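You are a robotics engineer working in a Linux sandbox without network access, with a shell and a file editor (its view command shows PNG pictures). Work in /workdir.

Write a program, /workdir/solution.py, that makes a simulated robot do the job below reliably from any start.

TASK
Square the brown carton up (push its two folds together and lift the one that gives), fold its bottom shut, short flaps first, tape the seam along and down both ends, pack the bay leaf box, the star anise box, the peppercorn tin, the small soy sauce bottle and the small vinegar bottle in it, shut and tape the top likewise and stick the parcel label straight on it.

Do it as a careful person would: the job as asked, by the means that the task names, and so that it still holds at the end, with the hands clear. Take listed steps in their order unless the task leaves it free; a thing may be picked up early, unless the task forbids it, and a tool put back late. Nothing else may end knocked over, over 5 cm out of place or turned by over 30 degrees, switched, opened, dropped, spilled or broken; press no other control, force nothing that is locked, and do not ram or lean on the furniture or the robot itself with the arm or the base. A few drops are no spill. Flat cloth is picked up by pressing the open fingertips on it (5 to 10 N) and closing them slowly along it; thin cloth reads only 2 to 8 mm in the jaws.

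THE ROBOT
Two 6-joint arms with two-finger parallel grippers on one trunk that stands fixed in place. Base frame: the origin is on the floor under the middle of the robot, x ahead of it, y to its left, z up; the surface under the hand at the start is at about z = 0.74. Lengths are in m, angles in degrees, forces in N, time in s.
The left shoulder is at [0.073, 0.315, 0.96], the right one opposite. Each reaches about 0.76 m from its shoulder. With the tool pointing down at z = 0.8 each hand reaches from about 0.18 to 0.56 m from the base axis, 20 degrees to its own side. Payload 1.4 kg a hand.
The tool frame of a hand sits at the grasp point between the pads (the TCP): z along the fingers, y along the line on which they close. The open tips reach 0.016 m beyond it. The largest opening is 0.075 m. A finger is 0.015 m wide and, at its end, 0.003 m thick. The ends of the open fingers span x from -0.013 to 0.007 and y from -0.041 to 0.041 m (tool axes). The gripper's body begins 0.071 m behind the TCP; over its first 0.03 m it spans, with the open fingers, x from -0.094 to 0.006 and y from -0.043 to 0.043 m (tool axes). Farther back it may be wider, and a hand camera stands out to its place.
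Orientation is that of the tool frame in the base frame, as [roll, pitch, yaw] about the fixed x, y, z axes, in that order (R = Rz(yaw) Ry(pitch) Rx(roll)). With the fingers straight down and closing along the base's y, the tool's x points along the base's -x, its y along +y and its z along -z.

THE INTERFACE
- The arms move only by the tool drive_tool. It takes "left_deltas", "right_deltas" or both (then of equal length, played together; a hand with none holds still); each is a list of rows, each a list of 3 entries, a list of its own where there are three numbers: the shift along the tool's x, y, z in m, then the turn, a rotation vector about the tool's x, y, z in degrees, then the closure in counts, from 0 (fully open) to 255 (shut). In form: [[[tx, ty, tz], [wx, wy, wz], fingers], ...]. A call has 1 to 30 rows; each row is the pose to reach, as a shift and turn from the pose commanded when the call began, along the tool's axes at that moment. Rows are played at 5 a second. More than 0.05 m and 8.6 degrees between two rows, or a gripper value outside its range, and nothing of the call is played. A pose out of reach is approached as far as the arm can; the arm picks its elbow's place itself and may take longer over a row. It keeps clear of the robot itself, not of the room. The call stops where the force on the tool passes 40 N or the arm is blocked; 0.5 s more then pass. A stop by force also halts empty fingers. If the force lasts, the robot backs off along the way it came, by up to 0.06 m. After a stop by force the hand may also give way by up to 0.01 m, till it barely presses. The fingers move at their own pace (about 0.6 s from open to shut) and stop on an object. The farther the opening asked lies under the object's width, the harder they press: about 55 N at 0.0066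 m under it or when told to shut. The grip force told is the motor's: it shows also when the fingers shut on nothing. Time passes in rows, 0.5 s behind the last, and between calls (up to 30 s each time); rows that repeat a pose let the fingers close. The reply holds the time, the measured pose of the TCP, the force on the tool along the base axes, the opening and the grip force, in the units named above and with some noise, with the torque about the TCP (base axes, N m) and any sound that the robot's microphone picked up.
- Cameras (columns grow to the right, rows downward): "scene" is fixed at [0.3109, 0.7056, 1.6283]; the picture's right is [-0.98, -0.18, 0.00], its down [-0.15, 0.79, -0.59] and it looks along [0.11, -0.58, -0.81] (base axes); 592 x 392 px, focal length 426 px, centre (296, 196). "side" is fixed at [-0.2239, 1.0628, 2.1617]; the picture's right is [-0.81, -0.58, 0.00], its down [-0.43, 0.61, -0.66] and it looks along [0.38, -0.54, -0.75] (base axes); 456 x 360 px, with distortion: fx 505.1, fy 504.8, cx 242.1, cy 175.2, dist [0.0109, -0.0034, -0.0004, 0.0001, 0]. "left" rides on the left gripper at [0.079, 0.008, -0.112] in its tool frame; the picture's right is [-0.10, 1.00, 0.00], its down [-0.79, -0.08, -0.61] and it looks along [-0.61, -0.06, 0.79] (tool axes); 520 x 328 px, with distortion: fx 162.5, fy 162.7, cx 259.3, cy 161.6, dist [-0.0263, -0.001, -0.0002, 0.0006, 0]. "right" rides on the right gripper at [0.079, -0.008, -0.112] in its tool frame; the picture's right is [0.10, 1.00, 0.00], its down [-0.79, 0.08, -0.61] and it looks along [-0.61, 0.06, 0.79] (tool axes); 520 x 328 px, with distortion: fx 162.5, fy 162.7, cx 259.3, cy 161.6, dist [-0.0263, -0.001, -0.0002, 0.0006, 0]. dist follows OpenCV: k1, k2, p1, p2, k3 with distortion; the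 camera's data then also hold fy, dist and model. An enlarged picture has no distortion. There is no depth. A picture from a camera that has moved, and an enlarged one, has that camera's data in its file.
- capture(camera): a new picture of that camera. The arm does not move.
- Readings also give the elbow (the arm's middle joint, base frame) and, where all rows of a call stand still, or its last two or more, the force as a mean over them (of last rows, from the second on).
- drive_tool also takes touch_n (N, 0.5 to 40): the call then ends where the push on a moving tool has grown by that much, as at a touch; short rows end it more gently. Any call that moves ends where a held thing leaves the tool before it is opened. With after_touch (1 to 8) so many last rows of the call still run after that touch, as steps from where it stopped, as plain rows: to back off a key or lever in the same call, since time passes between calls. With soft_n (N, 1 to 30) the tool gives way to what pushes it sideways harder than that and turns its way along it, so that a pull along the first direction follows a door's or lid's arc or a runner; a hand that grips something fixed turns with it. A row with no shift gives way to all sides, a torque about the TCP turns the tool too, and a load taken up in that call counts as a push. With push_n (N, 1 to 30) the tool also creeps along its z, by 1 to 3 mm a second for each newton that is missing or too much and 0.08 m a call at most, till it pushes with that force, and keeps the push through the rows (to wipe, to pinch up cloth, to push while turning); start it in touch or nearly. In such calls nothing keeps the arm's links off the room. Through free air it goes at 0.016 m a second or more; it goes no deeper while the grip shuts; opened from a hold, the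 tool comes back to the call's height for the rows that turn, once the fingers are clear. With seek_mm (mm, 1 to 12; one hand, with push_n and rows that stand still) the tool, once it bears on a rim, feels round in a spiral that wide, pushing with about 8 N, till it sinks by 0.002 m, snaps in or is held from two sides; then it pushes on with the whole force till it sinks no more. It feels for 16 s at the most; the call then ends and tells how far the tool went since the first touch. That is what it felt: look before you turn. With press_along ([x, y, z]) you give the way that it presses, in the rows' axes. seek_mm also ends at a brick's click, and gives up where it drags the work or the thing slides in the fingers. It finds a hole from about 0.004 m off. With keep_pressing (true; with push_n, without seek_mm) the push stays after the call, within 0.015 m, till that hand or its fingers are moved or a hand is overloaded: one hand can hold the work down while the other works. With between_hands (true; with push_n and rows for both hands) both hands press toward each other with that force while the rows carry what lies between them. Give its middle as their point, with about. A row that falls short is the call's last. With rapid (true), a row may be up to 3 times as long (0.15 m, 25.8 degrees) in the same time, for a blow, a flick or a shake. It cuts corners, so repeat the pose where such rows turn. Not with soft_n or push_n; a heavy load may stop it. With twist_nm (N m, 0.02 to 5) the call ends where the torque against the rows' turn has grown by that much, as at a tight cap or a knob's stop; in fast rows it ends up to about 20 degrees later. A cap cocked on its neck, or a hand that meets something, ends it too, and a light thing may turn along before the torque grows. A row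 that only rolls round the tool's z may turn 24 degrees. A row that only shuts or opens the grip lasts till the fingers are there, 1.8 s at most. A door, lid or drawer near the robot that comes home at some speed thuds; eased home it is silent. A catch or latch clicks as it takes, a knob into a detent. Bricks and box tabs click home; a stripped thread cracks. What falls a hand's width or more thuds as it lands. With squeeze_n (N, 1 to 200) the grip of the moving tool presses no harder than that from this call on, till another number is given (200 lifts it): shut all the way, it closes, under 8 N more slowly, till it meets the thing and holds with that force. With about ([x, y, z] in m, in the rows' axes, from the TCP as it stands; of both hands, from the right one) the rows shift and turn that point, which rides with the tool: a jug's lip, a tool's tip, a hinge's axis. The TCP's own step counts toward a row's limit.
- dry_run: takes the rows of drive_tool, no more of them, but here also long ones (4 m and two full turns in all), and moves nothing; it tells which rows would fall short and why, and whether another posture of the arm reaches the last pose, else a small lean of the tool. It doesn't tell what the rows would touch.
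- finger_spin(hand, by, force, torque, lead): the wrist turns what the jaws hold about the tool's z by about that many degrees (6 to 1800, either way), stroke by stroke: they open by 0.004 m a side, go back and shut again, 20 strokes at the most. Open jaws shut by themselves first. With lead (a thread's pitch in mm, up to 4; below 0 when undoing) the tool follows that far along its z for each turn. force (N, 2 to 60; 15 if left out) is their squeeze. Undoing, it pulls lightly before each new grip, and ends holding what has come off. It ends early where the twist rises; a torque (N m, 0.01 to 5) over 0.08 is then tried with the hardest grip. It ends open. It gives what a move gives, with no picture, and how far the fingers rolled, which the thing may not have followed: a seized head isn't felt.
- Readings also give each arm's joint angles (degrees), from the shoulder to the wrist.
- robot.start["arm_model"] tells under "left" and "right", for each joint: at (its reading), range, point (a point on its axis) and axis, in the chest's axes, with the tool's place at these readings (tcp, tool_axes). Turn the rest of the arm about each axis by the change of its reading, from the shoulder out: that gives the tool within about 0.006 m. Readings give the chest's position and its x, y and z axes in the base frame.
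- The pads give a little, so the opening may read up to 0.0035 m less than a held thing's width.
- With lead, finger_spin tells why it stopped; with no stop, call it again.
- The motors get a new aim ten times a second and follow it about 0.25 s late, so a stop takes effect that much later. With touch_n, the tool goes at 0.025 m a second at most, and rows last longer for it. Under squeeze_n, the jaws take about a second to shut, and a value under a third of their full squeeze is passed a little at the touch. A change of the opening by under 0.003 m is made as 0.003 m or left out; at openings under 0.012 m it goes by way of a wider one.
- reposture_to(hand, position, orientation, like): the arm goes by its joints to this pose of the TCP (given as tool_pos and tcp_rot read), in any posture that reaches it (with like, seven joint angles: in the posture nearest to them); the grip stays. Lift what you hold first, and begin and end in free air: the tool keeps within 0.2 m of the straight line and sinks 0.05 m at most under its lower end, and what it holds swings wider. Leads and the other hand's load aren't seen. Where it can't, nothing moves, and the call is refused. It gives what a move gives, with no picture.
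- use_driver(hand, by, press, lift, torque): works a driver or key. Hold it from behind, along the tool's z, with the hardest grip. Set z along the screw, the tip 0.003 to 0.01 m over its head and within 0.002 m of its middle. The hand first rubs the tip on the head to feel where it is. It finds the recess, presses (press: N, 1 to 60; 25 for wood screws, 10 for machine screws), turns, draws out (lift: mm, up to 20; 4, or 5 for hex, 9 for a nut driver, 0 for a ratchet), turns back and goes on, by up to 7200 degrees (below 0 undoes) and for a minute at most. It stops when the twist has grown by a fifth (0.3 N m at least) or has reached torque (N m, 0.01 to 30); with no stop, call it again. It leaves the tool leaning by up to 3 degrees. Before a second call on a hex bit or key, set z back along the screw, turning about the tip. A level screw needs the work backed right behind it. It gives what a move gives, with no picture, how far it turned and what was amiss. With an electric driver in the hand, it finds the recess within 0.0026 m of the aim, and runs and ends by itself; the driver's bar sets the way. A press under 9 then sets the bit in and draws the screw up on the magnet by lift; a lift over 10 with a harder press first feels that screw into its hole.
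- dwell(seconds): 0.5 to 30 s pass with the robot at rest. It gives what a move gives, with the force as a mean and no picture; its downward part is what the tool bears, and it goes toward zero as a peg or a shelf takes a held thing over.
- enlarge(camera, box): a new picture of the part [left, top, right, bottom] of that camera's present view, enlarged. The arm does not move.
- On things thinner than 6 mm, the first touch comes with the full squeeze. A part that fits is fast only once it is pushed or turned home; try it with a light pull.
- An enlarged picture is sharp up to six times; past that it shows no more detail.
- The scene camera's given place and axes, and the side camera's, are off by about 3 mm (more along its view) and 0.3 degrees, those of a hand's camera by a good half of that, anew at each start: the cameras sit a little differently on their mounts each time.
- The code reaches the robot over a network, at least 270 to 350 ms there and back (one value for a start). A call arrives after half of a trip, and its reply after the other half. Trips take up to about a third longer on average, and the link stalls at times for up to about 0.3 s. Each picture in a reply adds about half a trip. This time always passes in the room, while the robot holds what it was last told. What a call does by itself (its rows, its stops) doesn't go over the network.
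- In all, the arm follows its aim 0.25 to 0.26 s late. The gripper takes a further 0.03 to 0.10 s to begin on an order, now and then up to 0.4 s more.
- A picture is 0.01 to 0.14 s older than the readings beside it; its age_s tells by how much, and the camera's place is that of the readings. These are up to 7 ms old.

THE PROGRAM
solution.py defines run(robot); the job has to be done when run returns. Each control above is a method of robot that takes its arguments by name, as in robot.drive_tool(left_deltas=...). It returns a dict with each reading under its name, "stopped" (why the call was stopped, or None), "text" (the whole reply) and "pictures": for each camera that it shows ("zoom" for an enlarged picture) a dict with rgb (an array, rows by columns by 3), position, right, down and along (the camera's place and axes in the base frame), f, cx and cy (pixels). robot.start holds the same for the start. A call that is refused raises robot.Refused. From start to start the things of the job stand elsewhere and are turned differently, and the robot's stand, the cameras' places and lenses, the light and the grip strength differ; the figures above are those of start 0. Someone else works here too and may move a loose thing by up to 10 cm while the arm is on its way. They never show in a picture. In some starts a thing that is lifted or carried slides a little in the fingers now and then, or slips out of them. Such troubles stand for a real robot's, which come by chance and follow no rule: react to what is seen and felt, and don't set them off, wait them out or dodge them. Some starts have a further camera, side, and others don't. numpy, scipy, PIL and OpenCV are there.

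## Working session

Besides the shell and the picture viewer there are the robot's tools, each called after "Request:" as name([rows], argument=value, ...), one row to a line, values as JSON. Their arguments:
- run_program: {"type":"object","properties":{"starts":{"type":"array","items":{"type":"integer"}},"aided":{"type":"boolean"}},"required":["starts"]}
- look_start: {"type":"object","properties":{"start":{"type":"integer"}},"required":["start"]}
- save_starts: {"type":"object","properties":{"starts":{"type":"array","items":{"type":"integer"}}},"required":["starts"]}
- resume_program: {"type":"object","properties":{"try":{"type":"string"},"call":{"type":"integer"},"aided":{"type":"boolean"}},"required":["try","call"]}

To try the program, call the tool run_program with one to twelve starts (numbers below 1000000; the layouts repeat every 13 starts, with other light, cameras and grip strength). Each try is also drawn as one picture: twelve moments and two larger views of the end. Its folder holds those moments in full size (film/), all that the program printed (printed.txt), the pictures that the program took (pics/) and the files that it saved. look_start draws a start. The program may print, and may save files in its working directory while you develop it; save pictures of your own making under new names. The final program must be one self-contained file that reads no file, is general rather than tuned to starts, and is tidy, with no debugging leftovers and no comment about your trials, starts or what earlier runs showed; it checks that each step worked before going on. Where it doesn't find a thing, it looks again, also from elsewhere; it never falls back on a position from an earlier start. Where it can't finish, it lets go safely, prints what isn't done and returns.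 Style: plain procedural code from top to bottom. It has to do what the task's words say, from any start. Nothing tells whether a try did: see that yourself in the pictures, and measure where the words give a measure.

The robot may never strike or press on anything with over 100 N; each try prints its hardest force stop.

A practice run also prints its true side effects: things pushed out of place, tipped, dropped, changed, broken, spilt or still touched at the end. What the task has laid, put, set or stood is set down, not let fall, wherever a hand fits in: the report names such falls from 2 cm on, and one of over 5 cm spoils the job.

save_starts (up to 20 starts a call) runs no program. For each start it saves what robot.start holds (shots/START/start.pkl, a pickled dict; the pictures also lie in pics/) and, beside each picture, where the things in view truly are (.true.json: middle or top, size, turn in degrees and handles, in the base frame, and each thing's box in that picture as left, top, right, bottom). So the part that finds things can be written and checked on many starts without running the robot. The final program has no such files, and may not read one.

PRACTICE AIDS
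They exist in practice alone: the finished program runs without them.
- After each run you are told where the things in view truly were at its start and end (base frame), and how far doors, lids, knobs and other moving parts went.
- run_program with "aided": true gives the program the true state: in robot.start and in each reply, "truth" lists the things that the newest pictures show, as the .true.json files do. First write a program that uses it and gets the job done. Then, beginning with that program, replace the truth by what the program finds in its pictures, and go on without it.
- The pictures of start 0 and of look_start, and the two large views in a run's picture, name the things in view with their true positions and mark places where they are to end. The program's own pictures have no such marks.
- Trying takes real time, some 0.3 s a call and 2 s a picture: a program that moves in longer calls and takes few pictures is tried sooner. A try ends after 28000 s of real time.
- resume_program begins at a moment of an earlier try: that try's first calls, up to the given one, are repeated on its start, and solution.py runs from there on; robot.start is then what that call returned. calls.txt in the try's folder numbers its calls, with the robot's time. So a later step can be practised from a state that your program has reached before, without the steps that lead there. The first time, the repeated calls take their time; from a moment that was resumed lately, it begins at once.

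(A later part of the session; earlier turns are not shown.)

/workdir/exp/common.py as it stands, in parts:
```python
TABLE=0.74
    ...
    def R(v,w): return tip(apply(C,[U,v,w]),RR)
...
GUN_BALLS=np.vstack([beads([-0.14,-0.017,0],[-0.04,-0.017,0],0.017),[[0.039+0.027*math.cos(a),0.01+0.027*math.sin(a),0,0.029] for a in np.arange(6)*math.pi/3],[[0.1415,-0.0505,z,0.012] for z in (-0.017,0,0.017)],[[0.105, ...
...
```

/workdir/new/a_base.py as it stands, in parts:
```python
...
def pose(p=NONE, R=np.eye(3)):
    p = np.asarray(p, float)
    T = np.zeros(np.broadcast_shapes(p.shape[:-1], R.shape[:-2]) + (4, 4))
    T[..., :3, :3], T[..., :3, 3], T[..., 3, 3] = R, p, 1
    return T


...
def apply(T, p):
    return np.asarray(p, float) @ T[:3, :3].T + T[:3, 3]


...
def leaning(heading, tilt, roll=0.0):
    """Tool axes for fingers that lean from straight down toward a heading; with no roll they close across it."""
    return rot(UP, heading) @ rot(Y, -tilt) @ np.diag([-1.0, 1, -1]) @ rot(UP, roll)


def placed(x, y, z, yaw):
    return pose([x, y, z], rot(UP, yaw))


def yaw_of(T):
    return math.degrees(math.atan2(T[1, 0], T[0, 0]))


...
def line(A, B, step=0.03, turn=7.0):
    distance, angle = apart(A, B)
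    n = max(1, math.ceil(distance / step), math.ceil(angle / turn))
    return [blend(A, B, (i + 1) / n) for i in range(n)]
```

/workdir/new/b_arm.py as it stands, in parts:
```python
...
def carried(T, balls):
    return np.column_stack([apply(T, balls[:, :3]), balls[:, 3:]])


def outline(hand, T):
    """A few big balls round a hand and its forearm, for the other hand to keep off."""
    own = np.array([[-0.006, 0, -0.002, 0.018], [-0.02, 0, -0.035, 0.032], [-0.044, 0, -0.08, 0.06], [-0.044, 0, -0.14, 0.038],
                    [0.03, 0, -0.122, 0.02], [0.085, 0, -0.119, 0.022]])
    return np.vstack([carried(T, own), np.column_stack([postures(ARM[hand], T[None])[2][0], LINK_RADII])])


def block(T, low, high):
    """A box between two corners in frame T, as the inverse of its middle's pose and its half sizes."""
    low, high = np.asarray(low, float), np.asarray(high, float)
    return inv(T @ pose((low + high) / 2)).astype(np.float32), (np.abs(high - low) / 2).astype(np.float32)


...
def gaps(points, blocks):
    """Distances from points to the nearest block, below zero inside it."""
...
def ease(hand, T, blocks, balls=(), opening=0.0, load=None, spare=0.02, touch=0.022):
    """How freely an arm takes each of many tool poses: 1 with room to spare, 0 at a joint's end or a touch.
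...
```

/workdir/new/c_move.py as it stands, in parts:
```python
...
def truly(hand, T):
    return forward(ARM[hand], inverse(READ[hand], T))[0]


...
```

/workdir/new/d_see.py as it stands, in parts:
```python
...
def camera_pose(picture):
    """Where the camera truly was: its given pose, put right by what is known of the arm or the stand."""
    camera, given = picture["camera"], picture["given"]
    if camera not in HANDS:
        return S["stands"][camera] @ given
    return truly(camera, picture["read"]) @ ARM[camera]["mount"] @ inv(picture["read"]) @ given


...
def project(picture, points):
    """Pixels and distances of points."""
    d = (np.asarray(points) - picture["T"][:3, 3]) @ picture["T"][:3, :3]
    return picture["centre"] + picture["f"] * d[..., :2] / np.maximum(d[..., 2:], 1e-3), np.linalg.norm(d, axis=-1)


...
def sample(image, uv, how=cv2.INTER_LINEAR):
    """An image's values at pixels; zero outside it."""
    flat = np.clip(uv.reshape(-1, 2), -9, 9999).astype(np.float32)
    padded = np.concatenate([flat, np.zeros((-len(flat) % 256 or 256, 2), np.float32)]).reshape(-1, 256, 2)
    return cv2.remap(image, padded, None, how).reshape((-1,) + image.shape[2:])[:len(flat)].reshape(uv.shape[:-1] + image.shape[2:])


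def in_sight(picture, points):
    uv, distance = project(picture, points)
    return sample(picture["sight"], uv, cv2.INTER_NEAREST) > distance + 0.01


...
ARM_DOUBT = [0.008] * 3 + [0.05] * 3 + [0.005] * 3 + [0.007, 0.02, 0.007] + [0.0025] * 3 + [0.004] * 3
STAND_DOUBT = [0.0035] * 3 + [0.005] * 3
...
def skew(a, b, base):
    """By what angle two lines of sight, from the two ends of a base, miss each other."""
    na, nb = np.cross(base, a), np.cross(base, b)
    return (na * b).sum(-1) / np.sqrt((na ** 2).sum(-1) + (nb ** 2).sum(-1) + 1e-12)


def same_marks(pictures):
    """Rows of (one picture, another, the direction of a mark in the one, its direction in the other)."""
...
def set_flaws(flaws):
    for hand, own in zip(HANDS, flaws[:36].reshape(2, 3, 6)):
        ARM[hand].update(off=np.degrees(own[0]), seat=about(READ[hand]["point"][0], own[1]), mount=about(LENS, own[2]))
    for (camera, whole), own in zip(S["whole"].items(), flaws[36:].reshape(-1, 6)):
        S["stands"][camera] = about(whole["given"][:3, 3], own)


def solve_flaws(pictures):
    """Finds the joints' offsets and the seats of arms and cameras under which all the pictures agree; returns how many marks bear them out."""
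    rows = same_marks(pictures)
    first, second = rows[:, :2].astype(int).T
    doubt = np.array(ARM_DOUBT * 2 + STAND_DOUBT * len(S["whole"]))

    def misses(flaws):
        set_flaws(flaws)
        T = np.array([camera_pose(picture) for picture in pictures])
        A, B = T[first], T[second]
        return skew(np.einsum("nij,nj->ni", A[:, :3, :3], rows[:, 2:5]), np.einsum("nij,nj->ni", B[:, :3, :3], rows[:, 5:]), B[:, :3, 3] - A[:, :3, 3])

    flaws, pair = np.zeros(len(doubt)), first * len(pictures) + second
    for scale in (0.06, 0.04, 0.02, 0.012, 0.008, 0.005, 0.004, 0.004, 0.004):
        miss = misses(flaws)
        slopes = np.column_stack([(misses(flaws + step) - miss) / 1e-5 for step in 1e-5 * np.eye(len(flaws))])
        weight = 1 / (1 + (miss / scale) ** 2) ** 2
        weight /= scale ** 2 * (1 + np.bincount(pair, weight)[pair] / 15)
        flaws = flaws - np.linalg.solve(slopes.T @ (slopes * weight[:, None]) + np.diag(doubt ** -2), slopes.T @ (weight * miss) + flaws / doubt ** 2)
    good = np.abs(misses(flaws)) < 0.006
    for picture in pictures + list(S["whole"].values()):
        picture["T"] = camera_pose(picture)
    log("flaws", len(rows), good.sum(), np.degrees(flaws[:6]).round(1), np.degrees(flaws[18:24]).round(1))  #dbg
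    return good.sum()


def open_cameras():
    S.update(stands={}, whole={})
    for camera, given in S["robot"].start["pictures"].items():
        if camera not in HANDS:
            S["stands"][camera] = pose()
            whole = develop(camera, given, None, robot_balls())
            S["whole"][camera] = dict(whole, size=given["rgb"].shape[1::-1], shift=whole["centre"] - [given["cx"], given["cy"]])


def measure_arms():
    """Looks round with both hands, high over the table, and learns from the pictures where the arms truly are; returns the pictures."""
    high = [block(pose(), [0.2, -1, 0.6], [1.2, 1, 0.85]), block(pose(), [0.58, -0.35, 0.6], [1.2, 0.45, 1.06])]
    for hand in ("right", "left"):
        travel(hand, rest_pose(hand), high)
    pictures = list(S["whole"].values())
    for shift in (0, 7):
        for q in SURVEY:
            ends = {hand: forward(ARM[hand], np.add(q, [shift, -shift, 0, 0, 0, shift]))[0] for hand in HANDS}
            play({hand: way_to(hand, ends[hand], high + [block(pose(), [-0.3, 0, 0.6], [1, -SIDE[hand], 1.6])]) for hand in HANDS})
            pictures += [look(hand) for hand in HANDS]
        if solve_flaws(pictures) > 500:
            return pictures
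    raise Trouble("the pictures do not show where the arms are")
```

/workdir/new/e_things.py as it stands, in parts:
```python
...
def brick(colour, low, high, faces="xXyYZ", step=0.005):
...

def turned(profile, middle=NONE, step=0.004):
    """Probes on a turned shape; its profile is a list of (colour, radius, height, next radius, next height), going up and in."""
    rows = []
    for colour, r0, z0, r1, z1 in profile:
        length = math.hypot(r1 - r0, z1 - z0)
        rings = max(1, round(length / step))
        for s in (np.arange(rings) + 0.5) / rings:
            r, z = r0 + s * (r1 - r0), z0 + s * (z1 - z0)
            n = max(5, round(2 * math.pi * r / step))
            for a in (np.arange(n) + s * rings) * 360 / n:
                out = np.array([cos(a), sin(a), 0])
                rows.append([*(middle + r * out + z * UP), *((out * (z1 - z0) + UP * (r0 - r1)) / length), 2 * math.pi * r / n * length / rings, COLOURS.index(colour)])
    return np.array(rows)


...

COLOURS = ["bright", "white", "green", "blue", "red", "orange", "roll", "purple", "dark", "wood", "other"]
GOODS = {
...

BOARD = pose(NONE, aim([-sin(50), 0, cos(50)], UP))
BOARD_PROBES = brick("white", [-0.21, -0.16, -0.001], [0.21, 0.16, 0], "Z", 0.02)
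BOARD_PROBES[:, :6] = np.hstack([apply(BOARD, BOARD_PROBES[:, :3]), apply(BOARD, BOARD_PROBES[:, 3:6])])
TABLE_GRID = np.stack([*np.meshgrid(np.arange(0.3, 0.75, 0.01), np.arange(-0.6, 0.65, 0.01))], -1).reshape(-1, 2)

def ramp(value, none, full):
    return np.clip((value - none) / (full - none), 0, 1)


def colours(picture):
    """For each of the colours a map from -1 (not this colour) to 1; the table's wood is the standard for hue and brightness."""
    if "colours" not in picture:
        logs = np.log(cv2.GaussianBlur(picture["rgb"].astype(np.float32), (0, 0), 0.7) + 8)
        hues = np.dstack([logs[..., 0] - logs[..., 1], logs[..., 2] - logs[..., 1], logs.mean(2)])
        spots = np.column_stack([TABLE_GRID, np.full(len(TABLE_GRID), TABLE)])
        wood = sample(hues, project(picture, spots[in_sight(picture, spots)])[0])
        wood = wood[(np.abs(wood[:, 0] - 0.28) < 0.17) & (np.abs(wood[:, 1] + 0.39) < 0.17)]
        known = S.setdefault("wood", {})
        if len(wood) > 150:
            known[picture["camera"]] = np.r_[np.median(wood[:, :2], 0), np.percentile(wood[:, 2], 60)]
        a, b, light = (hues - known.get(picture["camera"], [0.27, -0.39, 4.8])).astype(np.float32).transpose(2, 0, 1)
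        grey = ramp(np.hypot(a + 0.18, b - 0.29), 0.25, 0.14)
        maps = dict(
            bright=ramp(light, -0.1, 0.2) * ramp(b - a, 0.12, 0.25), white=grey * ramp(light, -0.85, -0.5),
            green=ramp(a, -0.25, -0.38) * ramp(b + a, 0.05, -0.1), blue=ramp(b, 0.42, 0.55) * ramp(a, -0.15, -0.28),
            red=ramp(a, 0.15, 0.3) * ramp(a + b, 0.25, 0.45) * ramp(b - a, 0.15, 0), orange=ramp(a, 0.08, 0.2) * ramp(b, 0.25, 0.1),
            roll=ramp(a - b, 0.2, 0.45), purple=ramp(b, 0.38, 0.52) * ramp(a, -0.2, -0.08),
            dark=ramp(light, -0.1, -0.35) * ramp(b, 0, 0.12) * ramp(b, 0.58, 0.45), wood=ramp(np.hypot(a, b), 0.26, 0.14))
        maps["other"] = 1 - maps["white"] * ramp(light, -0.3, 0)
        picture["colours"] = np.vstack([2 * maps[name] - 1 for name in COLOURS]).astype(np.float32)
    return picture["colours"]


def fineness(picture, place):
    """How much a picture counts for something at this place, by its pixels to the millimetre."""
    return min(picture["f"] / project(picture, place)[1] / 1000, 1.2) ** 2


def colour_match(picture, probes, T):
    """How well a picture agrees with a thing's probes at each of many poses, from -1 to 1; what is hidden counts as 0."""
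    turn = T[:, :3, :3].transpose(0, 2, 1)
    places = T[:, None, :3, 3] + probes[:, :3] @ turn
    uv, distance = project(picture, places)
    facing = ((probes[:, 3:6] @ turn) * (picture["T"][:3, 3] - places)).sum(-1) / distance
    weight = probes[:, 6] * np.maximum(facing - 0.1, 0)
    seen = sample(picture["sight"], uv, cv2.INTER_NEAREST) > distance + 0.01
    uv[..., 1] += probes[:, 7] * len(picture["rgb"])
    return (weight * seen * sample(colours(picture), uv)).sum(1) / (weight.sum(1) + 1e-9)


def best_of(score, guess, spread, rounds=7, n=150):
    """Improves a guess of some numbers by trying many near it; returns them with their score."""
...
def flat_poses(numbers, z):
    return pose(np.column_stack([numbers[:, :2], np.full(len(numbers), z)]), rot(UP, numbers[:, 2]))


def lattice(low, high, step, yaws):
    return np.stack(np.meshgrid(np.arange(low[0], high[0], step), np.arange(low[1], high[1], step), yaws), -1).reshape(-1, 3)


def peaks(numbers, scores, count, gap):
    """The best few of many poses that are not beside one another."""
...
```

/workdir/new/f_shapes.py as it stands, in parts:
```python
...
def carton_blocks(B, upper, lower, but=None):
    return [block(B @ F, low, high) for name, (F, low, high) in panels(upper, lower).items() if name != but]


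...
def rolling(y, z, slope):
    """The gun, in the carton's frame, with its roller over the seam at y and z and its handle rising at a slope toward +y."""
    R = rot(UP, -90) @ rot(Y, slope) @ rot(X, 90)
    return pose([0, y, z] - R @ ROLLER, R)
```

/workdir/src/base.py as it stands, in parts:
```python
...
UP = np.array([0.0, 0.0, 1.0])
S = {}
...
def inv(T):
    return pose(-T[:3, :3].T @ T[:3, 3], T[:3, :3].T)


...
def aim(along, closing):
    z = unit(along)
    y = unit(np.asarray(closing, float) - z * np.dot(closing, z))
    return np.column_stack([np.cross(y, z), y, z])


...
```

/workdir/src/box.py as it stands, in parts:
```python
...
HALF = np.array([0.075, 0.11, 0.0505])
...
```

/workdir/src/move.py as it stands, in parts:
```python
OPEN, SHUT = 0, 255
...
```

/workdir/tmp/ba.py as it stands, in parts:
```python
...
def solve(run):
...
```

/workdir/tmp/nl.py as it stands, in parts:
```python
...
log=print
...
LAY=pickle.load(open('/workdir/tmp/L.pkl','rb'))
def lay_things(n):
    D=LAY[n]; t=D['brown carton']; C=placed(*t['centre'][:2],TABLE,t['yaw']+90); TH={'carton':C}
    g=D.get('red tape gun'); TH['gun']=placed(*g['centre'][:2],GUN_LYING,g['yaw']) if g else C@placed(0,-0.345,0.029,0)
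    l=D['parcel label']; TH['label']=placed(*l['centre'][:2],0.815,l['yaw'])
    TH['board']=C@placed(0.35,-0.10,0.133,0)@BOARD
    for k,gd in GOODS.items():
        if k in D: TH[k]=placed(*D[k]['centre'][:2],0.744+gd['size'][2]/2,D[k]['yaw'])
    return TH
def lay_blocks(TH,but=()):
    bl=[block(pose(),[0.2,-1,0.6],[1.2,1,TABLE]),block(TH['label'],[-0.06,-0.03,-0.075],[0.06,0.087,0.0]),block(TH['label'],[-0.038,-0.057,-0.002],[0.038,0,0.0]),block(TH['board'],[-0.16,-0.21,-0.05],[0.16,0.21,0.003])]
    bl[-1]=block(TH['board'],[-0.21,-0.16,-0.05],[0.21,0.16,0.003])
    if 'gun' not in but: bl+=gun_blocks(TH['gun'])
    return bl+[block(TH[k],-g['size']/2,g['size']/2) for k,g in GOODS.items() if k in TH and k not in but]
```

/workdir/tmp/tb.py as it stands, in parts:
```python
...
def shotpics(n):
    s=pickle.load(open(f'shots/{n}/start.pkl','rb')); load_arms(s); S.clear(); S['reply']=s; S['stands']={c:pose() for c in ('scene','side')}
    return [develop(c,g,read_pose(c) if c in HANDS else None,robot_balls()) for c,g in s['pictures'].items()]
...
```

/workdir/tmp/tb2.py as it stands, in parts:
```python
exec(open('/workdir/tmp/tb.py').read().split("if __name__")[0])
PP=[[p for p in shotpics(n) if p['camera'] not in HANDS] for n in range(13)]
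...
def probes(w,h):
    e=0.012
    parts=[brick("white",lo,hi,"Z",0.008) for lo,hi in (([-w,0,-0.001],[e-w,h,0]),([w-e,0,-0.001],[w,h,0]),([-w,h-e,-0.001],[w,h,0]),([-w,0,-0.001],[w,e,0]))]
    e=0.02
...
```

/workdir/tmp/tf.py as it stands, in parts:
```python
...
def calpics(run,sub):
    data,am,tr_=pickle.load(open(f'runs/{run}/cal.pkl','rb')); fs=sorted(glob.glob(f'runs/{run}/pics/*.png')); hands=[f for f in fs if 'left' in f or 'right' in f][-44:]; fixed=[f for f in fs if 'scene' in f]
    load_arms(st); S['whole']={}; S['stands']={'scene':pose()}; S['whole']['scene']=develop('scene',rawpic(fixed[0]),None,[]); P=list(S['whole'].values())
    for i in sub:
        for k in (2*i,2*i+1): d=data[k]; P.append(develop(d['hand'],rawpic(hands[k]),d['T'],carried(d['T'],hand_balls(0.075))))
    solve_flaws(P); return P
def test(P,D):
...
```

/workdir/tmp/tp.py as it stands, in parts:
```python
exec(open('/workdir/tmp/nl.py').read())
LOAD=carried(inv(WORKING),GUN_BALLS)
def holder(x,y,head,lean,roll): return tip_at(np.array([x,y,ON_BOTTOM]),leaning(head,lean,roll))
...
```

```bash
cd /workdir; python3 - <<'E'
s=open('new/e_things.py').read()
a=s.index('\n\nBOARD = pose'); b=s.index('TABLE_GRID =')
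s=s[:a].rstrip('\n')+'''
BOARD = pose(NONE, aim([-sin(60), 0, cos(60)], UP))
BOARD_PROBES = np.vstack([frame_of("white", [-0.2, 0.012], [0.2, 0.293], 0.012), frame_of("other", [-0.212, 0], [0.212, 0.305], 0.02),
                          brick("white", [-0.2, 0, -0.001], [0.2, 0.3, 0], "Z", 0.02) * [1, 1, 1, 1, 1, 1, 0.3, 1]])
'''+s[b:]
s=s.replace('''def turned(profile''','''def frame_of(colour, low, high, wide, z=0.0):
    """Probes on a flat band round a rectangle."""
    (x0, y0), (x1, y1) = low, high
    sides = [(x0 - wide, y0, x0, y1), (x1, y0, x1 + wide, y1), (x0, y0 - wide, x1, y0), (x0, y1, x1, y1 + wide)]
    return np.vstack([brick(colour, [a, b, z - 0.001], [c, d, z], "Z", 0.008) for a, b, c, d in sides])


def turned(profile''')
s=s.replace("/ (weight.sum(1) + 1e-9)","/ (weight.sum(1) + 0.03 * probes[:, 6].sum())")
open('new/e_things.py','w').write(s)
s=open('tmp/nl.py').read()
s=s.replace("TH['board']=C@placed(0.35,-0.10,0.133,0)@BOARD","TH['board']=pickle.load(open('/workdir/tmp/boards.pkl','rb'))[n]").replace("bl[-1]=block(TH['board'],[-0.21,-0.16,-0.05],[0.21,0.16,0.003])","bl[-1]=block(TH['board'],[-0.212,0,-0.1],[0.212,0.305,0.003])")
open('tmp/nl.py','w').write(s)
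E
cat > tmp/tp3.py <<'E'
exec(open('/workdir/tmp/tp.py').read().split("if __name__")[0])
CORN=np.array([[x,y,z] for x in (-0.0785,0.0785) for y in (-0.1135,0,0.1135) for z in (-0.05,0.05)])
def sc(B,room,grip,a):
    load=carried(inv(grip),GUN_BALLS)
    K=[rolling(-0.16,0,86),rolling(-0.1255,0,86),rolling(-0.1255,0.066,86),rolling(0.0,0.066,75),rolling(0.12,0.066,a),rolling(0.1255,0.0,a),rolling(0.14,0.0,a+5)]
    T=B@np.array(K)@grip; P=apply(B,CORN); P[::2,2]=TABLE+0.01
    return min(ease('right',T,room,(),0.022,load).min(),(gaps(P,room[1:]).min()-0.005)/0.02)
for n,z in ((10,ON_FLAPS),(10,ON_BOTTOM),(8,ON_FLAPS),(8,ON_BOTTOM),(6,ON_BOTTOM)):
  room=lay_blocks(lay_things(n),['gun'])
  for p,gx,a in ((10,-0.066,40),(0,-0.06,40),(-10,-0.06,40),(-20,-0.06,40)):
    grip=pose([gx,-0.017,-0.003],leaning(0,p,180)); R=[(round(sc(placed(x,y,TABLE+z,w),room,grip,a),2),x,y,w) for x in (0.40,0.42,0.44,0.46,0.48) for y in (-0.1,-0.05,0,0.05) for w in (20,30,40,50)]
    print(n,round(z,2),p,a,sum(r[0]>0.5 for r in R),sorted(R,key=lambda r:-r[0])[:4])
E
time python3 tmp/tp3.py | sed 's/np.float64//g;s/np.float32//g'
```

```text
10 0.13 10 40 17 [((0.95), 0.46, -0.1, 30), ((0.93), 0.46, -0.05, 30), ((0.9), 0.48, -0.1, 20), ((0.88), 0.48, -0.05, 20)]
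10 0.13 0 40 23 [((1.0), 0.46, -0.05, 30), ((1.0), 0.46, 0, 30), ((0.99), 0.48, -0.1, 20), ((0.97), 0.48, -0.05, 20)]
10 0.13 -10 40 31 [((0.86), 0.46, 0, 30), ((0.85), 0.44, -0.05, 20), ((0.85), 0.44, 0, 30), ((0.85), 0.46, 0, 20)]
10 0.13 -20 40 5 [((0.65), 0.44, 0.05, 50), ((0.62), 0.46, 0.05, 30), ((0.6), 0.44, 0.05, 40), ((0.54), 0.48, 0.05, 20)]
10 0.05 10 40 17 [((0.95), 0.46, -0.1, 30), ((0.93), 0.46, -0.05, 30), ((0.9), 0.48, -0.1, 20), ((0.88), 0.48, -0.05, 20)]
10 0.05 0 40 20 [((0.87), 0.46, -0.05, 20), ((0.87), 0.48, -0.1, 20), ((0.87), 0.48, -0.05, 20), ((0.86), 0.46, -0.1, 20)]
10 0.05 -10 40 4 [((0.62), 0.48, 0, 20), ((0.61), 0.46, 0.05, 20), ((0.54), 0.48, 0.05, 20), ((0.52), 0.48, -0.05, 20)]
10 0.05 -20 40 0 [((-0.38), 0.48, 0.05, 30), ((-0.59), 0.48, 0, 30), ((-0.6), 0.48, -0.05, 40), ((-0.65), 0.48, 0.05, 20)]
8 0.13 10 40 13 [((0.97), 0.48, -0.1, 30), ((0.9), 0.48, -0.1, 20), ((0.84), 0.46, -0.05, 20), ((0.83), 0.44, -0.05, 20)]
8 0.13 0 40 15 [((0.96), 0.48, -0.1, 30), ((0.94), 0.48, -0.1, 20), ((0.92), 0.44, -0.05, 20), ((0.89), 0.42, -0.05, 20)]
8 0.13 -10 40 21 [((0.85), 0.44, -0.05, 20), ((0.85), 0.44, 0, 30), ((0.84), 0.42, -0.05, 20), ((0.84), 0.48, -0.1, 20)]
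8 0.13 -20 40 2 [((0.65), 0.44, 0.05, 50), ((0.6), 0.44, 0.05, 40), ((0.48), 0.46, 0.05, 20), ((0.43), 0.44, 0.05, 30)]
8 0.05 10 40 11 [((0.97), 0.48, -0.1, 30), ((0.9), 0.48, -0.1, 20), ((0.84), 0.46, -0.05, 20), ((0.82), 0.48, -0.1, 40)]
8 0.05 0 40 12 [((0.87), 0.48, -0.1, 20), ((0.84), 0.44, -0.05, 30), ((0.84), 0.46, -0.05, 20), ((0.79), 0.48, -0.1, 30)]
8 0.05 -10 40 2 [((0.61), 0.46, 0.05, 20), ((0.52), 0.48, -0.05, 20), ((0.49), 0.46, 0, 20), ((0.44), 0.44, 0, 40)]
8 0.05 -20 40 0 [((-0.64), 0.48, 0.05, 30), ((-0.65), 0.48, 0.05, 20), ((-0.68), 0.46, 0, 50), ((-0.76), 0.44, 0, 50)]
6 0.05 10 40 16 [((0.95), 0.46, -0.1, 30), ((0.93), 0.46, -0.05, 30), ((0.87), 0.46, -0.1, 20), ((0.86), 0.44, -0.1, 30)]
6 0.05 0 40 19 [((0.87), 0.46, -0.05, 20), ((0.86), 0.46, -0.1, 20), ((0.85), 0.46, -0.05, 30), ((0.84), 0.44, -0.1, 20)]
6 0.05 -10 40 4 [((0.62), 0.48, 0, 20), ((0.61), 0.46, 0.05, 20), ((0.57), 0.48, 0.05, 20), ((0.52), 0.48, -0.05, 20)]
6 0.05 -20 40 0 [((-0.38), 0.48, 0.05, 30), ((-0.59), 0.48, 0, 30), ((-0.6), 0.48, -0.05, 40), ((-0.6), 0.48, 0, 50)]
real	0m2.450s
user	0m2.543s
sys	0m0.049s
```

```bash
cd /workdir; cat > tmp/tp4.py <<'E'
exec(open('/workdir/tmp/tp3.py').read().split("for n,z in")[0])
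grip=pose([-0.06,-0.017,-0.003],leaning(0,3,180)); load=carried(inv(grip),GUN_BALLS)
H=[(x,y,h,l,r) for x in (0.0,0.025,0.05) for y in (-0.04,0.0,0.04) for h in (-60,-90,-120,-150,180) for l in (20,35,48) for r in range(-180,180,30)]
HP=np.array([holder(*h) for h in H]); hx=np.array([h[0] for h in H])
for n,z in ((10,ON_FLAPS),(10,ON_BOTTOM),(8,ON_FLAPS),(8,ON_BOTTOM)):
  room=lay_blocks(lay_things(n),['gun']); R=[]
  for x in (0.42,0.44,0.46,0.48):
    for y in (-0.1,-0.05,0,0.05):
      for w in (20,30,40,50):
        B=placed(x,y,TABLE+z,w); a=sc(B,room,grip,40)
        if a<0.4: continue
        balls=np.vstack([np.vstack([outline('right',t),carried(t,load)]) for t in B@np.array([rolling(0.09,0.066,43),rolling(0.125,0.066,40),rolling(0.13,0,40)])@grip])
        s=ease('left',B@HP,room+carton_blocks(B,SHUT,SHUT),balls,0.0)
        R.append((round(min(a,s[hx<0.03].max()),2),x,y,w,round(a,2),[(round(s[hx==v].max(),2),H[np.where(hx==v,s,-9).argmax()]) for v in (0,0.025,0.05)]))
  print(n,z); [print('  ',*r) for r in sorted(R,key=lambda r:-r[0])[:4]]
E
time python3 tmp/tp4.py | sed 's/np.float64//g;s/np.float32//g'
```

```text
10 0.1265
   0.79 0.46 -0.1 50 0.8 [((0.17), (0.0, 0.04, -150, 48, -60)), ((0.79), (0.025, 0.04, -150, 48, -60)), ((0.83), (0.05, 0.0, -120, 48, -30))]
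   0.59 0.44 -0.1 50 0.59 [((0.69), (0.0, 0.0, -150, 48, -60)), ((0.85), (0.025, 0.04, -150, 48, -60)), ((0.87), (0.05, 0.04, -150, 48, -90))]
   -0.35 0.46 -0.1 40 0.73 [((-0.53), (0.0, -0.04, -120, 35, 30)), ((-0.35), (0.025, 0.04, -120, 48, -30)), ((0.44), (0.05, 0.04, -120, 48, -30))]
   -0.35 0.46 -0.05 40 0.84 [((-0.5), (0.0, 0.0, -120, 48, 90)), ((-0.35), (0.025, 0.04, -120, 48, -30)), ((-0.09), (0.05, 0.04, -120, 48, -30))]
10 0.054000000000000006
   0.68 0.46 -0.1 50 0.68 [((0.48), (0.0, 0.0, -150, 48, 0)), ((0.85), (0.025, 0.04, -150, 48, -60)), ((0.9), (0.05, -0.04, -90, 35, -90))]
   0.59 0.44 -0.1 50 0.59 [((0.84), (0.0, 0.0, -150, 48, -60)), ((0.85), (0.025, 0.04, -150, 48, -60)), ((0.91), (0.05, 0.04, -150, 48, -90))]
   0.36 0.46 -0.05 40 0.82 [((-0.23), (0.0, -0.04, -120, 48, 0)), ((0.36), (0.025, 0.0, -120, 48, -30)), ((0.81), (0.05, 0.0, -120, 48, 0))]
   0.36 0.46 0 40 0.55 [((0.1), (0.0, -0.04, -60, 35, -30)), ((0.36), (0.025, 0.0, -120, 48, -30)), ((0.78), (0.05, 0.0, -120, 48, 0))]
8 0.1265
   -0.35 0.46 -0.1 40 0.73 [((-0.53), (0.0, -0.04, -120, 35, 30)), ((-0.35), (0.025, 0.04, -120, 48, -30)), ((0.44), (0.05, 0.04, -120, 48, -30))]
   -0.35 0.48 -0.1 40 0.82 [((-0.51), (0.0, 0.0, -120, 20, 90)), ((-0.35), (0.025, 0.04, -120, 48, -30)), ((0.14), (0.05, 0.04, -120, 48, -30))]
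   -0.5 0.44 -0.1 20 0.56 [((-0.5), (0.0, -0.04, -60, 20, -120)), ((-0.52), (0.025, -0.04, -90, 48, -150)), ((-0.82), (0.05, -0.04, -120, 48, 30))]
   -0.5 0.46 -0.1 30 0.78 [((-0.5), (0.0, -0.04, -120, 48, -30)), ((-0.52), (0.025, 0.04, -120, 48, -180)), ((-0.53), (0.05, 0.04, -60, 35, -120))]
8 0.054000000000000006
   0.22 0.46 -0.1 40 0.73 [((-0.53), (0.0, 0.0, -120, 35, -150)), ((0.22), (0.025, 0.0, -120, 48, -30)), ((0.76), (0.05, 0.04, -120, 48, -30))]
   -0.18 0.44 -0.05 30 0.79 [((-0.53), (0.0, 0.04, -90, 20, -150)), ((-0.18), (0.025, 0.0, -120, 48, 0)), ((0.24), (0.05, 0.04, -120, 48, -30))]
   -0.18 0.48 -0.1 40 0.76 [((-0.51), (0.0, 0.0, -120, 20, 90)), ((-0.18), (0.025, 0.0, -120, 48, 0)), ((0.76), (0.05, 0.04, -120, 48, -30))]
   -0.23 0.46 0.05 20 0.57 [((-0.23), (0.0, -0.04, -60, 35, 120)), ((-0.37), (0.025, -0.04, -60, 48, 90)), ((-0.53), (0.05, -0.04, -60, 48, 120))]
real	0m13.099s
user	0m11.439s
sys	0m1.880s
```

```bash
cd /workdir; cat > tmp/tp5.py <<'E'
exec(open('/workdir/tmp/tp3.py').read().split("for n,z in")[0])
H=[(x,y,h,l,r) for x in (0.025,) for y in (-0.03,0.02,0.06) for h in (-90,-120,-150,180,150) for l in (10,25,38,50) for r in range(-180,180,30)]
HP=np.array([holder(*h) for h in H])
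for n,z in ((8,ON_FLAPS),):
 room=lay_blocks(lay_things(n),['gun'])
 for p,a in ((3,40),(3,30),(3,20),(-8,30),(12,40)):
  grip=pose([-0.06,-0.017,-0.003],leaning(0,p,180)); load=carried(inv(grip),GUN_BALLS); R=[]
  for x in (0.40,0.42,0.44,0.46,0.48):
    for y in (-0.125,-0.1,-0.075,-0.05,0,0.05):
      for w in (10,20,30,40,45,50,55,60,70):
        B=placed(x,y,TABLE+z,w); s0=sc(B,room,grip,a)
        if s0<0.2: continue
        balls=np.vstack([np.vstack([outline('right',t),carried(t,load)]) for t in B@np.array([rolling(0.115,0.066,a),rolling(0.13,0,a)])@grip])
        s=ease('left',B@HP,room+carton_blocks(B,SHUT,SHUT),balls,0.0)
        R.append((round(min(s0,s.max()),2),x,y,w,round(s0,2),round(s.max(),2),H[s.argmax()]))
  print(n,z,p,a); [print('  ',*r) for r in sorted(R,key=lambda r:-r[0])[:3]]
E
time python3 tmp/tp5.py | sed 's/np.float64//g;s/np.float32//g'
```

```text
8 0.1265 3 40
   0.82 0.48 -0.125 50 0.83 0.82 (0.025, 0.06, -150, 50, -30)
   0.66 0.44 -0.075 70 0.66 0.91 (0.025, -0.03, -150, 50, 0)
   0.62 0.44 -0.05 70 0.62 0.91 (0.025, -0.03, -90, 25, -60)
8 0.1265 3 30
   0.82 0.48 -0.125 50 0.82 0.82 (0.025, 0.06, -150, 50, -30)
   0.46 0.48 -0.125 45 0.53 0.46 (0.025, 0.02, -120, 50, -30)
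   0.4 0.46 -0.125 50 0.4 0.86 (0.025, 0.06, -150, 50, -60)
8 0.1265 3 20
   0.33 0.46 -0.1 30 0.52 0.33 (0.025, 0.02, -120, 50, 30)
   0.33 0.46 -0.075 30 0.45 0.33 (0.025, 0.02, -120, 50, 30)
   0.27 0.48 -0.125 50 0.27 0.91 (0.025, 0.06, -150, 50, 0)
8 0.1265 -8 30
   0.65 0.48 -0.125 50 0.65 0.82 (0.025, 0.06, -150, 50, -30)
   0.46 0.48 -0.125 45 0.67 0.46 (0.025, 0.02, -120, 50, -30)
   0.4 0.46 -0.125 50 0.4 0.86 (0.025, 0.06, -150, 50, -60)
8 0.1265 12 40
   0.82 0.48 -0.125 50 0.87 0.82 (0.025, 0.06, -150, 50, -30)
   0.56 0.44 -0.1 70 0.56 0.91 (0.025, -0.03, -150, 50, 0)
   0.56 0.44 -0.075 70 0.56 0.91 (0.025, -0.03, -150, 50, 0)
real	0m9.511s
user	0m8.979s
sys	0m0.433s
```

```bash
cd /workdir; df -h . | tail -1
cat > tmp/o2.py <<'E'
exec(open('/workdir/tmp/tf.py').read().split("if __name__")[0])
ims=[]
for run,n in (('064_start13',0),('064_start3',3)):
    P=calpics(run,range(0,22,3)); C=lay_things(n)['carton']; pickle.dump(P,open(f'tmp/P{n}.pkl','wb'))
    x,y=np.meshgrid(np.arange(0.17,-0.17,-0.001),np.arange(0.16,-0.31,-0.001),indexing='ij'); G=apply(C,np.dstack([x,y,0*x+0.007]))
    P.sort(key=lambda p:-in_sight(p,G[::10,::10]).mean()*fineness(p,C[:3,3]))
    for p in P[:4]:
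        im=sample(p['rgb'],project(p,G)[0])[...,::-1].copy(); im[~in_sight(p,G)]//=2
        for u in (0.1265,0.0505,-0.0505,-0.1265): cv2.line(im,(0,int((0.17-u)*1000)),(10,int((0.17-u)*1000)),(0,255,0))
        for v in (0.11,-0.04,-0.11,-0.26): cv2.line(im,(int((0.16-v)*1000),0),(int((0.16-v)*1000),10),(0,255,0))
        ims.append(im)
cv2.imwrite('tmp/o.jpg',np.vstack([np.hstack(ims[:4]),np.hstack(ims[4:])]))
print([ (k,v) for k,v in LAY[0].items() if k in('brown carton','brown carton inside','brown carton back wall')])
E
python3 tmp/o2.py
```

```text
/dev/vda        252G  2.3G   79G   3% /
flaws 3088 2347 [ 0.3  0.4  0.4  3.1  2.3 -0.8] [-0.   0.7  0.3  2.5 -1.3 -2.2]
flaws 2896 2112 [-0.2  0.5 -1.   1.6  0.1 -1.9] [ 0.1  0.6  0.3 -3.  -0.4  3. ]
[('brown carton', {'name': 'brown carton', 'centre': [0.419, 0.047, 0.742], 'size': [0.22, 0.101, 0.004], 'yaw': -91.0, 'tilt': 0, 'foot_top_z': [0.74, 0.743], 'box': [96, 168, 161, 195]}), ('brown carton inside', {'name': 'brown carton inside', 'top': [0.375, 0.048, 0.818], 'size': [0.208, 0.138], 'yaw': -91.0}), ('brown carton back wall', {'name': 'brown carton back wall', 'centre': [0.416, -0.103, 0.751], 'moves': 'turns', 'axis': [-1.0, 0.03, 0.0], 'pivot': [0.413, -0.213, 0.749], 'now': 178.0, 'shut_open': [90.0, 0.0], 'box': [37, 174, 117, 202]})]
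```

View /workdir/tmp/o.jpg

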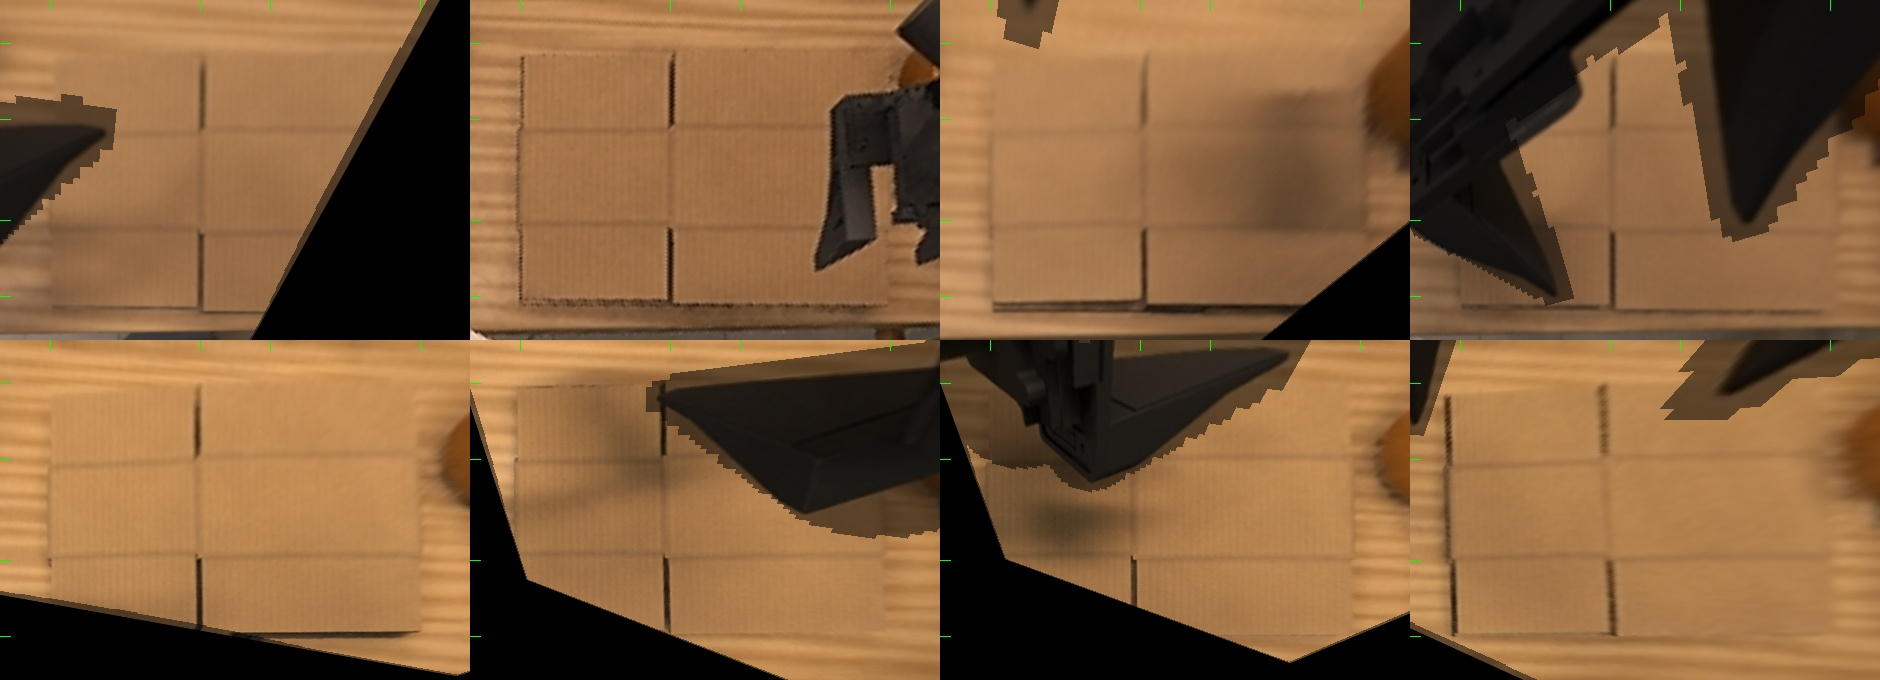

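```bash
cd /workdir; python3 - <<'E'
s=open('new/d_see.py').read()
a=s.index('def solve_flaws'); b=s.index('def open_cameras')
s=s[:a]+'''def tip_height(T):
    return apply(T, [[-0.013, 0, 0.016], [0.007, 0, 0.016]])[:, 2].min()


def solve_flaws(pictures, rows, touches=()):
    """Finds the joints' offsets and the seats of arms and cameras under which all the pictures agree; returns how many marks bear them out.

    Touches are (hand, pose as read, height of what the fingertips rested on)."""
    first, second = rows[:, :2].astype(int).T
    doubt = np.array(ARM_DOUBT * 2 + STAND_DOUBT * len(S["whole"]))

    def misses(flaws):
        set_flaws(flaws)
        T = np.array([camera_pose(picture) for picture in pictures])
        A, B = T[first], T[second]
        return np.r_[skew(np.einsum("nij,nj->ni", A[:, :3, :3], rows[:, 2:5]), np.einsum("nij,nj->ni", B[:, :3, :3], rows[:, 5:]), B[:, :3, 3] - A[:, :3, 3]),
                     [tip_height(truly(hand, read)) - height for hand, read, height in touches]]

    flaws, pair = np.zeros(len(doubt)), first * len(pictures) + second
    for scale in (0.06, 0.04, 0.02, 0.012, 0.008, 0.005, 0.004, 0.004, 0.004):
        miss = misses(flaws)
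        slopes = np.column_stack([(misses(flaws + step) - miss) / 1e-5 for step in 1e-5 * np.eye(len(flaws))])
        weight = 1 / (1 + (miss[:len(rows)] / scale) ** 2) ** 2
        weight = np.r_[weight / scale ** 2 / (1 + np.bincount(pair, weight)[pair] / 15), [0.001 ** -2] * len(touches)]
        flaws = flaws - np.linalg.solve(slopes.T @ (slopes * weight[:, None]) + np.diag(doubt ** -2), slopes.T @ (weight * miss) + flaws / doubt ** 2)
    good = np.abs(misses(flaws)) < 0.006
    for picture in pictures:
        picture["T"] = camera_pose(picture)
    log("flaws", len(rows), good.sum(), np.degrees(flaws[:6]).round(1), np.degrees(flaws[18:24]).round(1), (misses(flaws)[len(rows):] * 1000).round(1))  #dbg
    return good.sum()


'''+s[b:]
s=s.replace('''        if solve_flaws(pictures) > 500:
            return pictures''','''        rows = same_marks(pictures)
        if solve_flaws(pictures, rows) > 500:
            return pictures, rows''').replace("learns from the pictures where the arms truly are; returns the pictures.","learns where the arms truly are; returns the pictures and their marks.")
open('new/d_see.py','w').write(s)
s=open('tmp/tf.py').read().replace("solve_flaws(P);","solve_flaws(P,same_marks(P));"); open('tmp/tf.py','w').write(s)
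s=open('new/e_things.py').read()
s=s.replace('''wood=ramp(np.hypot(a, b), 0.26, 0.14))''','''wood=ramp(np.hypot(a, b), 0.26, 0.14))
        maps["table"] = maps["wood"] * ramp(light, -0.65, -0.4)''').replace('"wood", "other"]','"wood", "table", "other"]')
s=s.rstrip('\n')+'''


# ---------------------------------------------------------------- the table and the flat carton, seen from above

CELL, CORNER = 0.002, np.array([0.1, -0.9])
CELLS = CORNER + CELL * np.stack(np.meshgrid(np.arange(340), np.arange(720), indexing="ij"), -1)


def from_above(pictures, z, values):
    """The mean, over the pictures that see each cell of a level, of values(picture, the cells' pixels, which of them are seen); and its weight."""
    places, total, weights = np.dstack([CELLS, np.full(CELLS.shape[:2], z)]), 0, 0
    for picture in pictures:
        uv, distance = project(picture, places)
        seen = (sample(picture["sight"], uv, cv2.INTER_NEAREST) > distance + 0.01).astype(np.float32)
        weight = seen * np.minimum(picture["f"] * (picture["T"][2, 3] - z) / distance ** 2 / 600, 1) ** 2
        total, weights = total + weight * values(picture, uv, seen), weights + weight
    return (total / (weights + 0.01)).astype(np.float32), weights


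def table_edges(pictures):
    """The x of the table's near edge and the y of its right edge."""
    bare = from_above(pictures, TABLE, lambda picture, uv, seen: sample(colours(picture), uv + [0, COLOURS.index("table") * len(picture["rgb"])]))[0]
    x, y = CELLS[:, 0, 0], CELLS[0, :, 1]
    near = x[np.cumsum(np.percentile(bare[:, np.abs(y) < 0.45], 60, axis=1) - 0.3).argmin()]
    return near, y[np.cumsum(np.percentile(bare[(x > near + 0.02) & (x < near + 0.4)], 50, axis=0) - 0.3).argmin()]


def dark_lines(picture, uv, seen):
    light = seen * np.log(sample(picture["rgb"][..., 0].astype(np.float32), uv) + 8)
    wide, narrow = (cv2.GaussianBlur(light, (0, 0), size) / (cv2.GaussianBlur(seen, (0, 0), size) + 1e-4) for size in (4, 0.8))
    return np.clip(wide - narrow, -0.15, 0.15)


def find_flat(pictures):
    """The flat carton by its two slots and three creases: a frame under the middle of its lower long wall, and how clearly it shows."""
    lines = from_above(pictures, TABLE + 0.01, dark_lines)[0]
    slots = np.vstack([np.linspace([s * 0.055, -0.04, 0], [s * 0.122, -0.04, 0], 10) for s in (-1, 1)])
    creases = np.vstack([np.linspace([x, 0.1, 0], [x, -0.25, 0], 18) for x in (-HALF[2], HALF[2])] + [np.linspace([-0.04, -0.04, 0], [0.04, -0.04, 0], 6)])
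    plain = np.array([[x, y, 0] for x in (-0.1, -0.025, 0.025, 0.1) for y in (0.08, 0.03, -0.02, -0.06, -0.12, -0.17, -0.22)])

    def score(tries):
        T = flat_poses(tries, 0)
        slot, crease, rest = (sample(lines, ((T[:, None, :2, 3] + P @ T[:, :2, :3].transpose(0, 2, 1) - CORNER) / CELL)[..., ::-1]) for P in (slots, creases, plain))
        return (slot.mean(1) + 2 * np.minimum(crease, 0.04).mean(1) - 2 * np.abs(rest).mean(1)) / 0.2

    tries = lattice((0.3, -0.15), (0.62, 0.35), 0.005, np.arange(-24, 25, 3))
    starts = peaks(tries, np.concatenate([score(part) for part in np.array_split(tries, 20)]), 3, 0.02)
    numbers, clearness = max((best_of(score, start, [0.004, 0.004, 2]) for start in starts), key=lambda result: result[1])
    return flat_poses(numbers[None], TABLE)[0], clearness


'''
open('new/e_things.py','w').write(s)
E
cat > tmp/o3.py <<'E'
exec(open('/workdir/tmp/tb.py').read().split("if __name__")[0])
def rep(P,n):
    t0=time.time(); T,s=find_flat(P); C=lay_things(n)['carton']; return f"{n} {(T[:2,3]-C[:2,3])*1000} {yaw_of(T)-yaw_of(C):.1f} s={s:.2f} edges {np.round(table_edges(P),3)} {time.time()-t0:.1f}s"
for n in (0,3):
    P=pickle.load(open(f'tmp/P{n}.pkl','rb')); [p.pop('colours',0) for p in P]; print(rep(P,n)); print('  ',rep(P[1:],n)); print('  ',rep(P[:1],n))
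for n in range(13): print(rep(shotpics(n),n))
E
python3 tmp/o3.py
```

```text
0 [-11.128   0.614] -0.3 s=0.80 edges [ 0.256 -0.274] 1.6s
   0 [-11.251   0.601] -0.2 s=0.79 edges [ 0.256 -0.274] 1.0s
   0 [-6.466  0.266] -0.6 s=0.68 edges [ 0.262 -0.234] 0.4s
3 [1.003 5.248] 0.7 s=0.61 edges [ 0.224 -0.532] 1.3s
   3 [0.782 5.375] 0.7 s=0.70 edges [ 0.222 -0.532] 1.1s
   3 [6.283 1.839] -0.2 s=0.88 edges [ 0.226 -0.448] 0.4s
0 [ 6.399 -2.962] -0.8 s=0.57 edges [ 0.276 -0.702] 0.6s
1 [  6.49  145.201] -0.9 s=0.31 edges [ 0.256 -0.636] 0.6s
2 [-1.984  5.811] -0.1 s=0.80 edges [ 0.314 -0.61 ] 0.6s
3 [7.278 0.273] -0.4 s=0.43 edges [ 0.224 -0.55 ] 0.7s
4 [ 0.501 -2.338] 0.2 s=0.55 edges [ 0.22  -0.688] 0.7s
5 [-1.552 -3.448] -0.5 s=0.56 edges [ 0.218 -0.684] 0.7s
6 [0.267 1.893] 0.4 s=0.44 edges [ 0.222 -0.73 ] 0.6s
7 [195.318 204.992] -2.0 s=0.34 edges [ 0.226 -0.684] 0.7s
8 [6.949 4.427] -2.3 s=0.35 edges [ 0.224 -0.53 ] 0.7s
9 [-4.402  9.916] -0.2 s=0.51 edges [ 0.316 -0.29 ] 0.7s
10 [-0.731  9.227] 0.6 s=0.34 edges [ 0.222 -0.272] 0.7s
11 [-4.336 -2.517] -0.3 s=0.28 edges [ 0.26  -0.198] 0.7s
12 [3.126 1.606] -0.5 s=0.57 edges [ 0.27  -0.684] 0.7s
```

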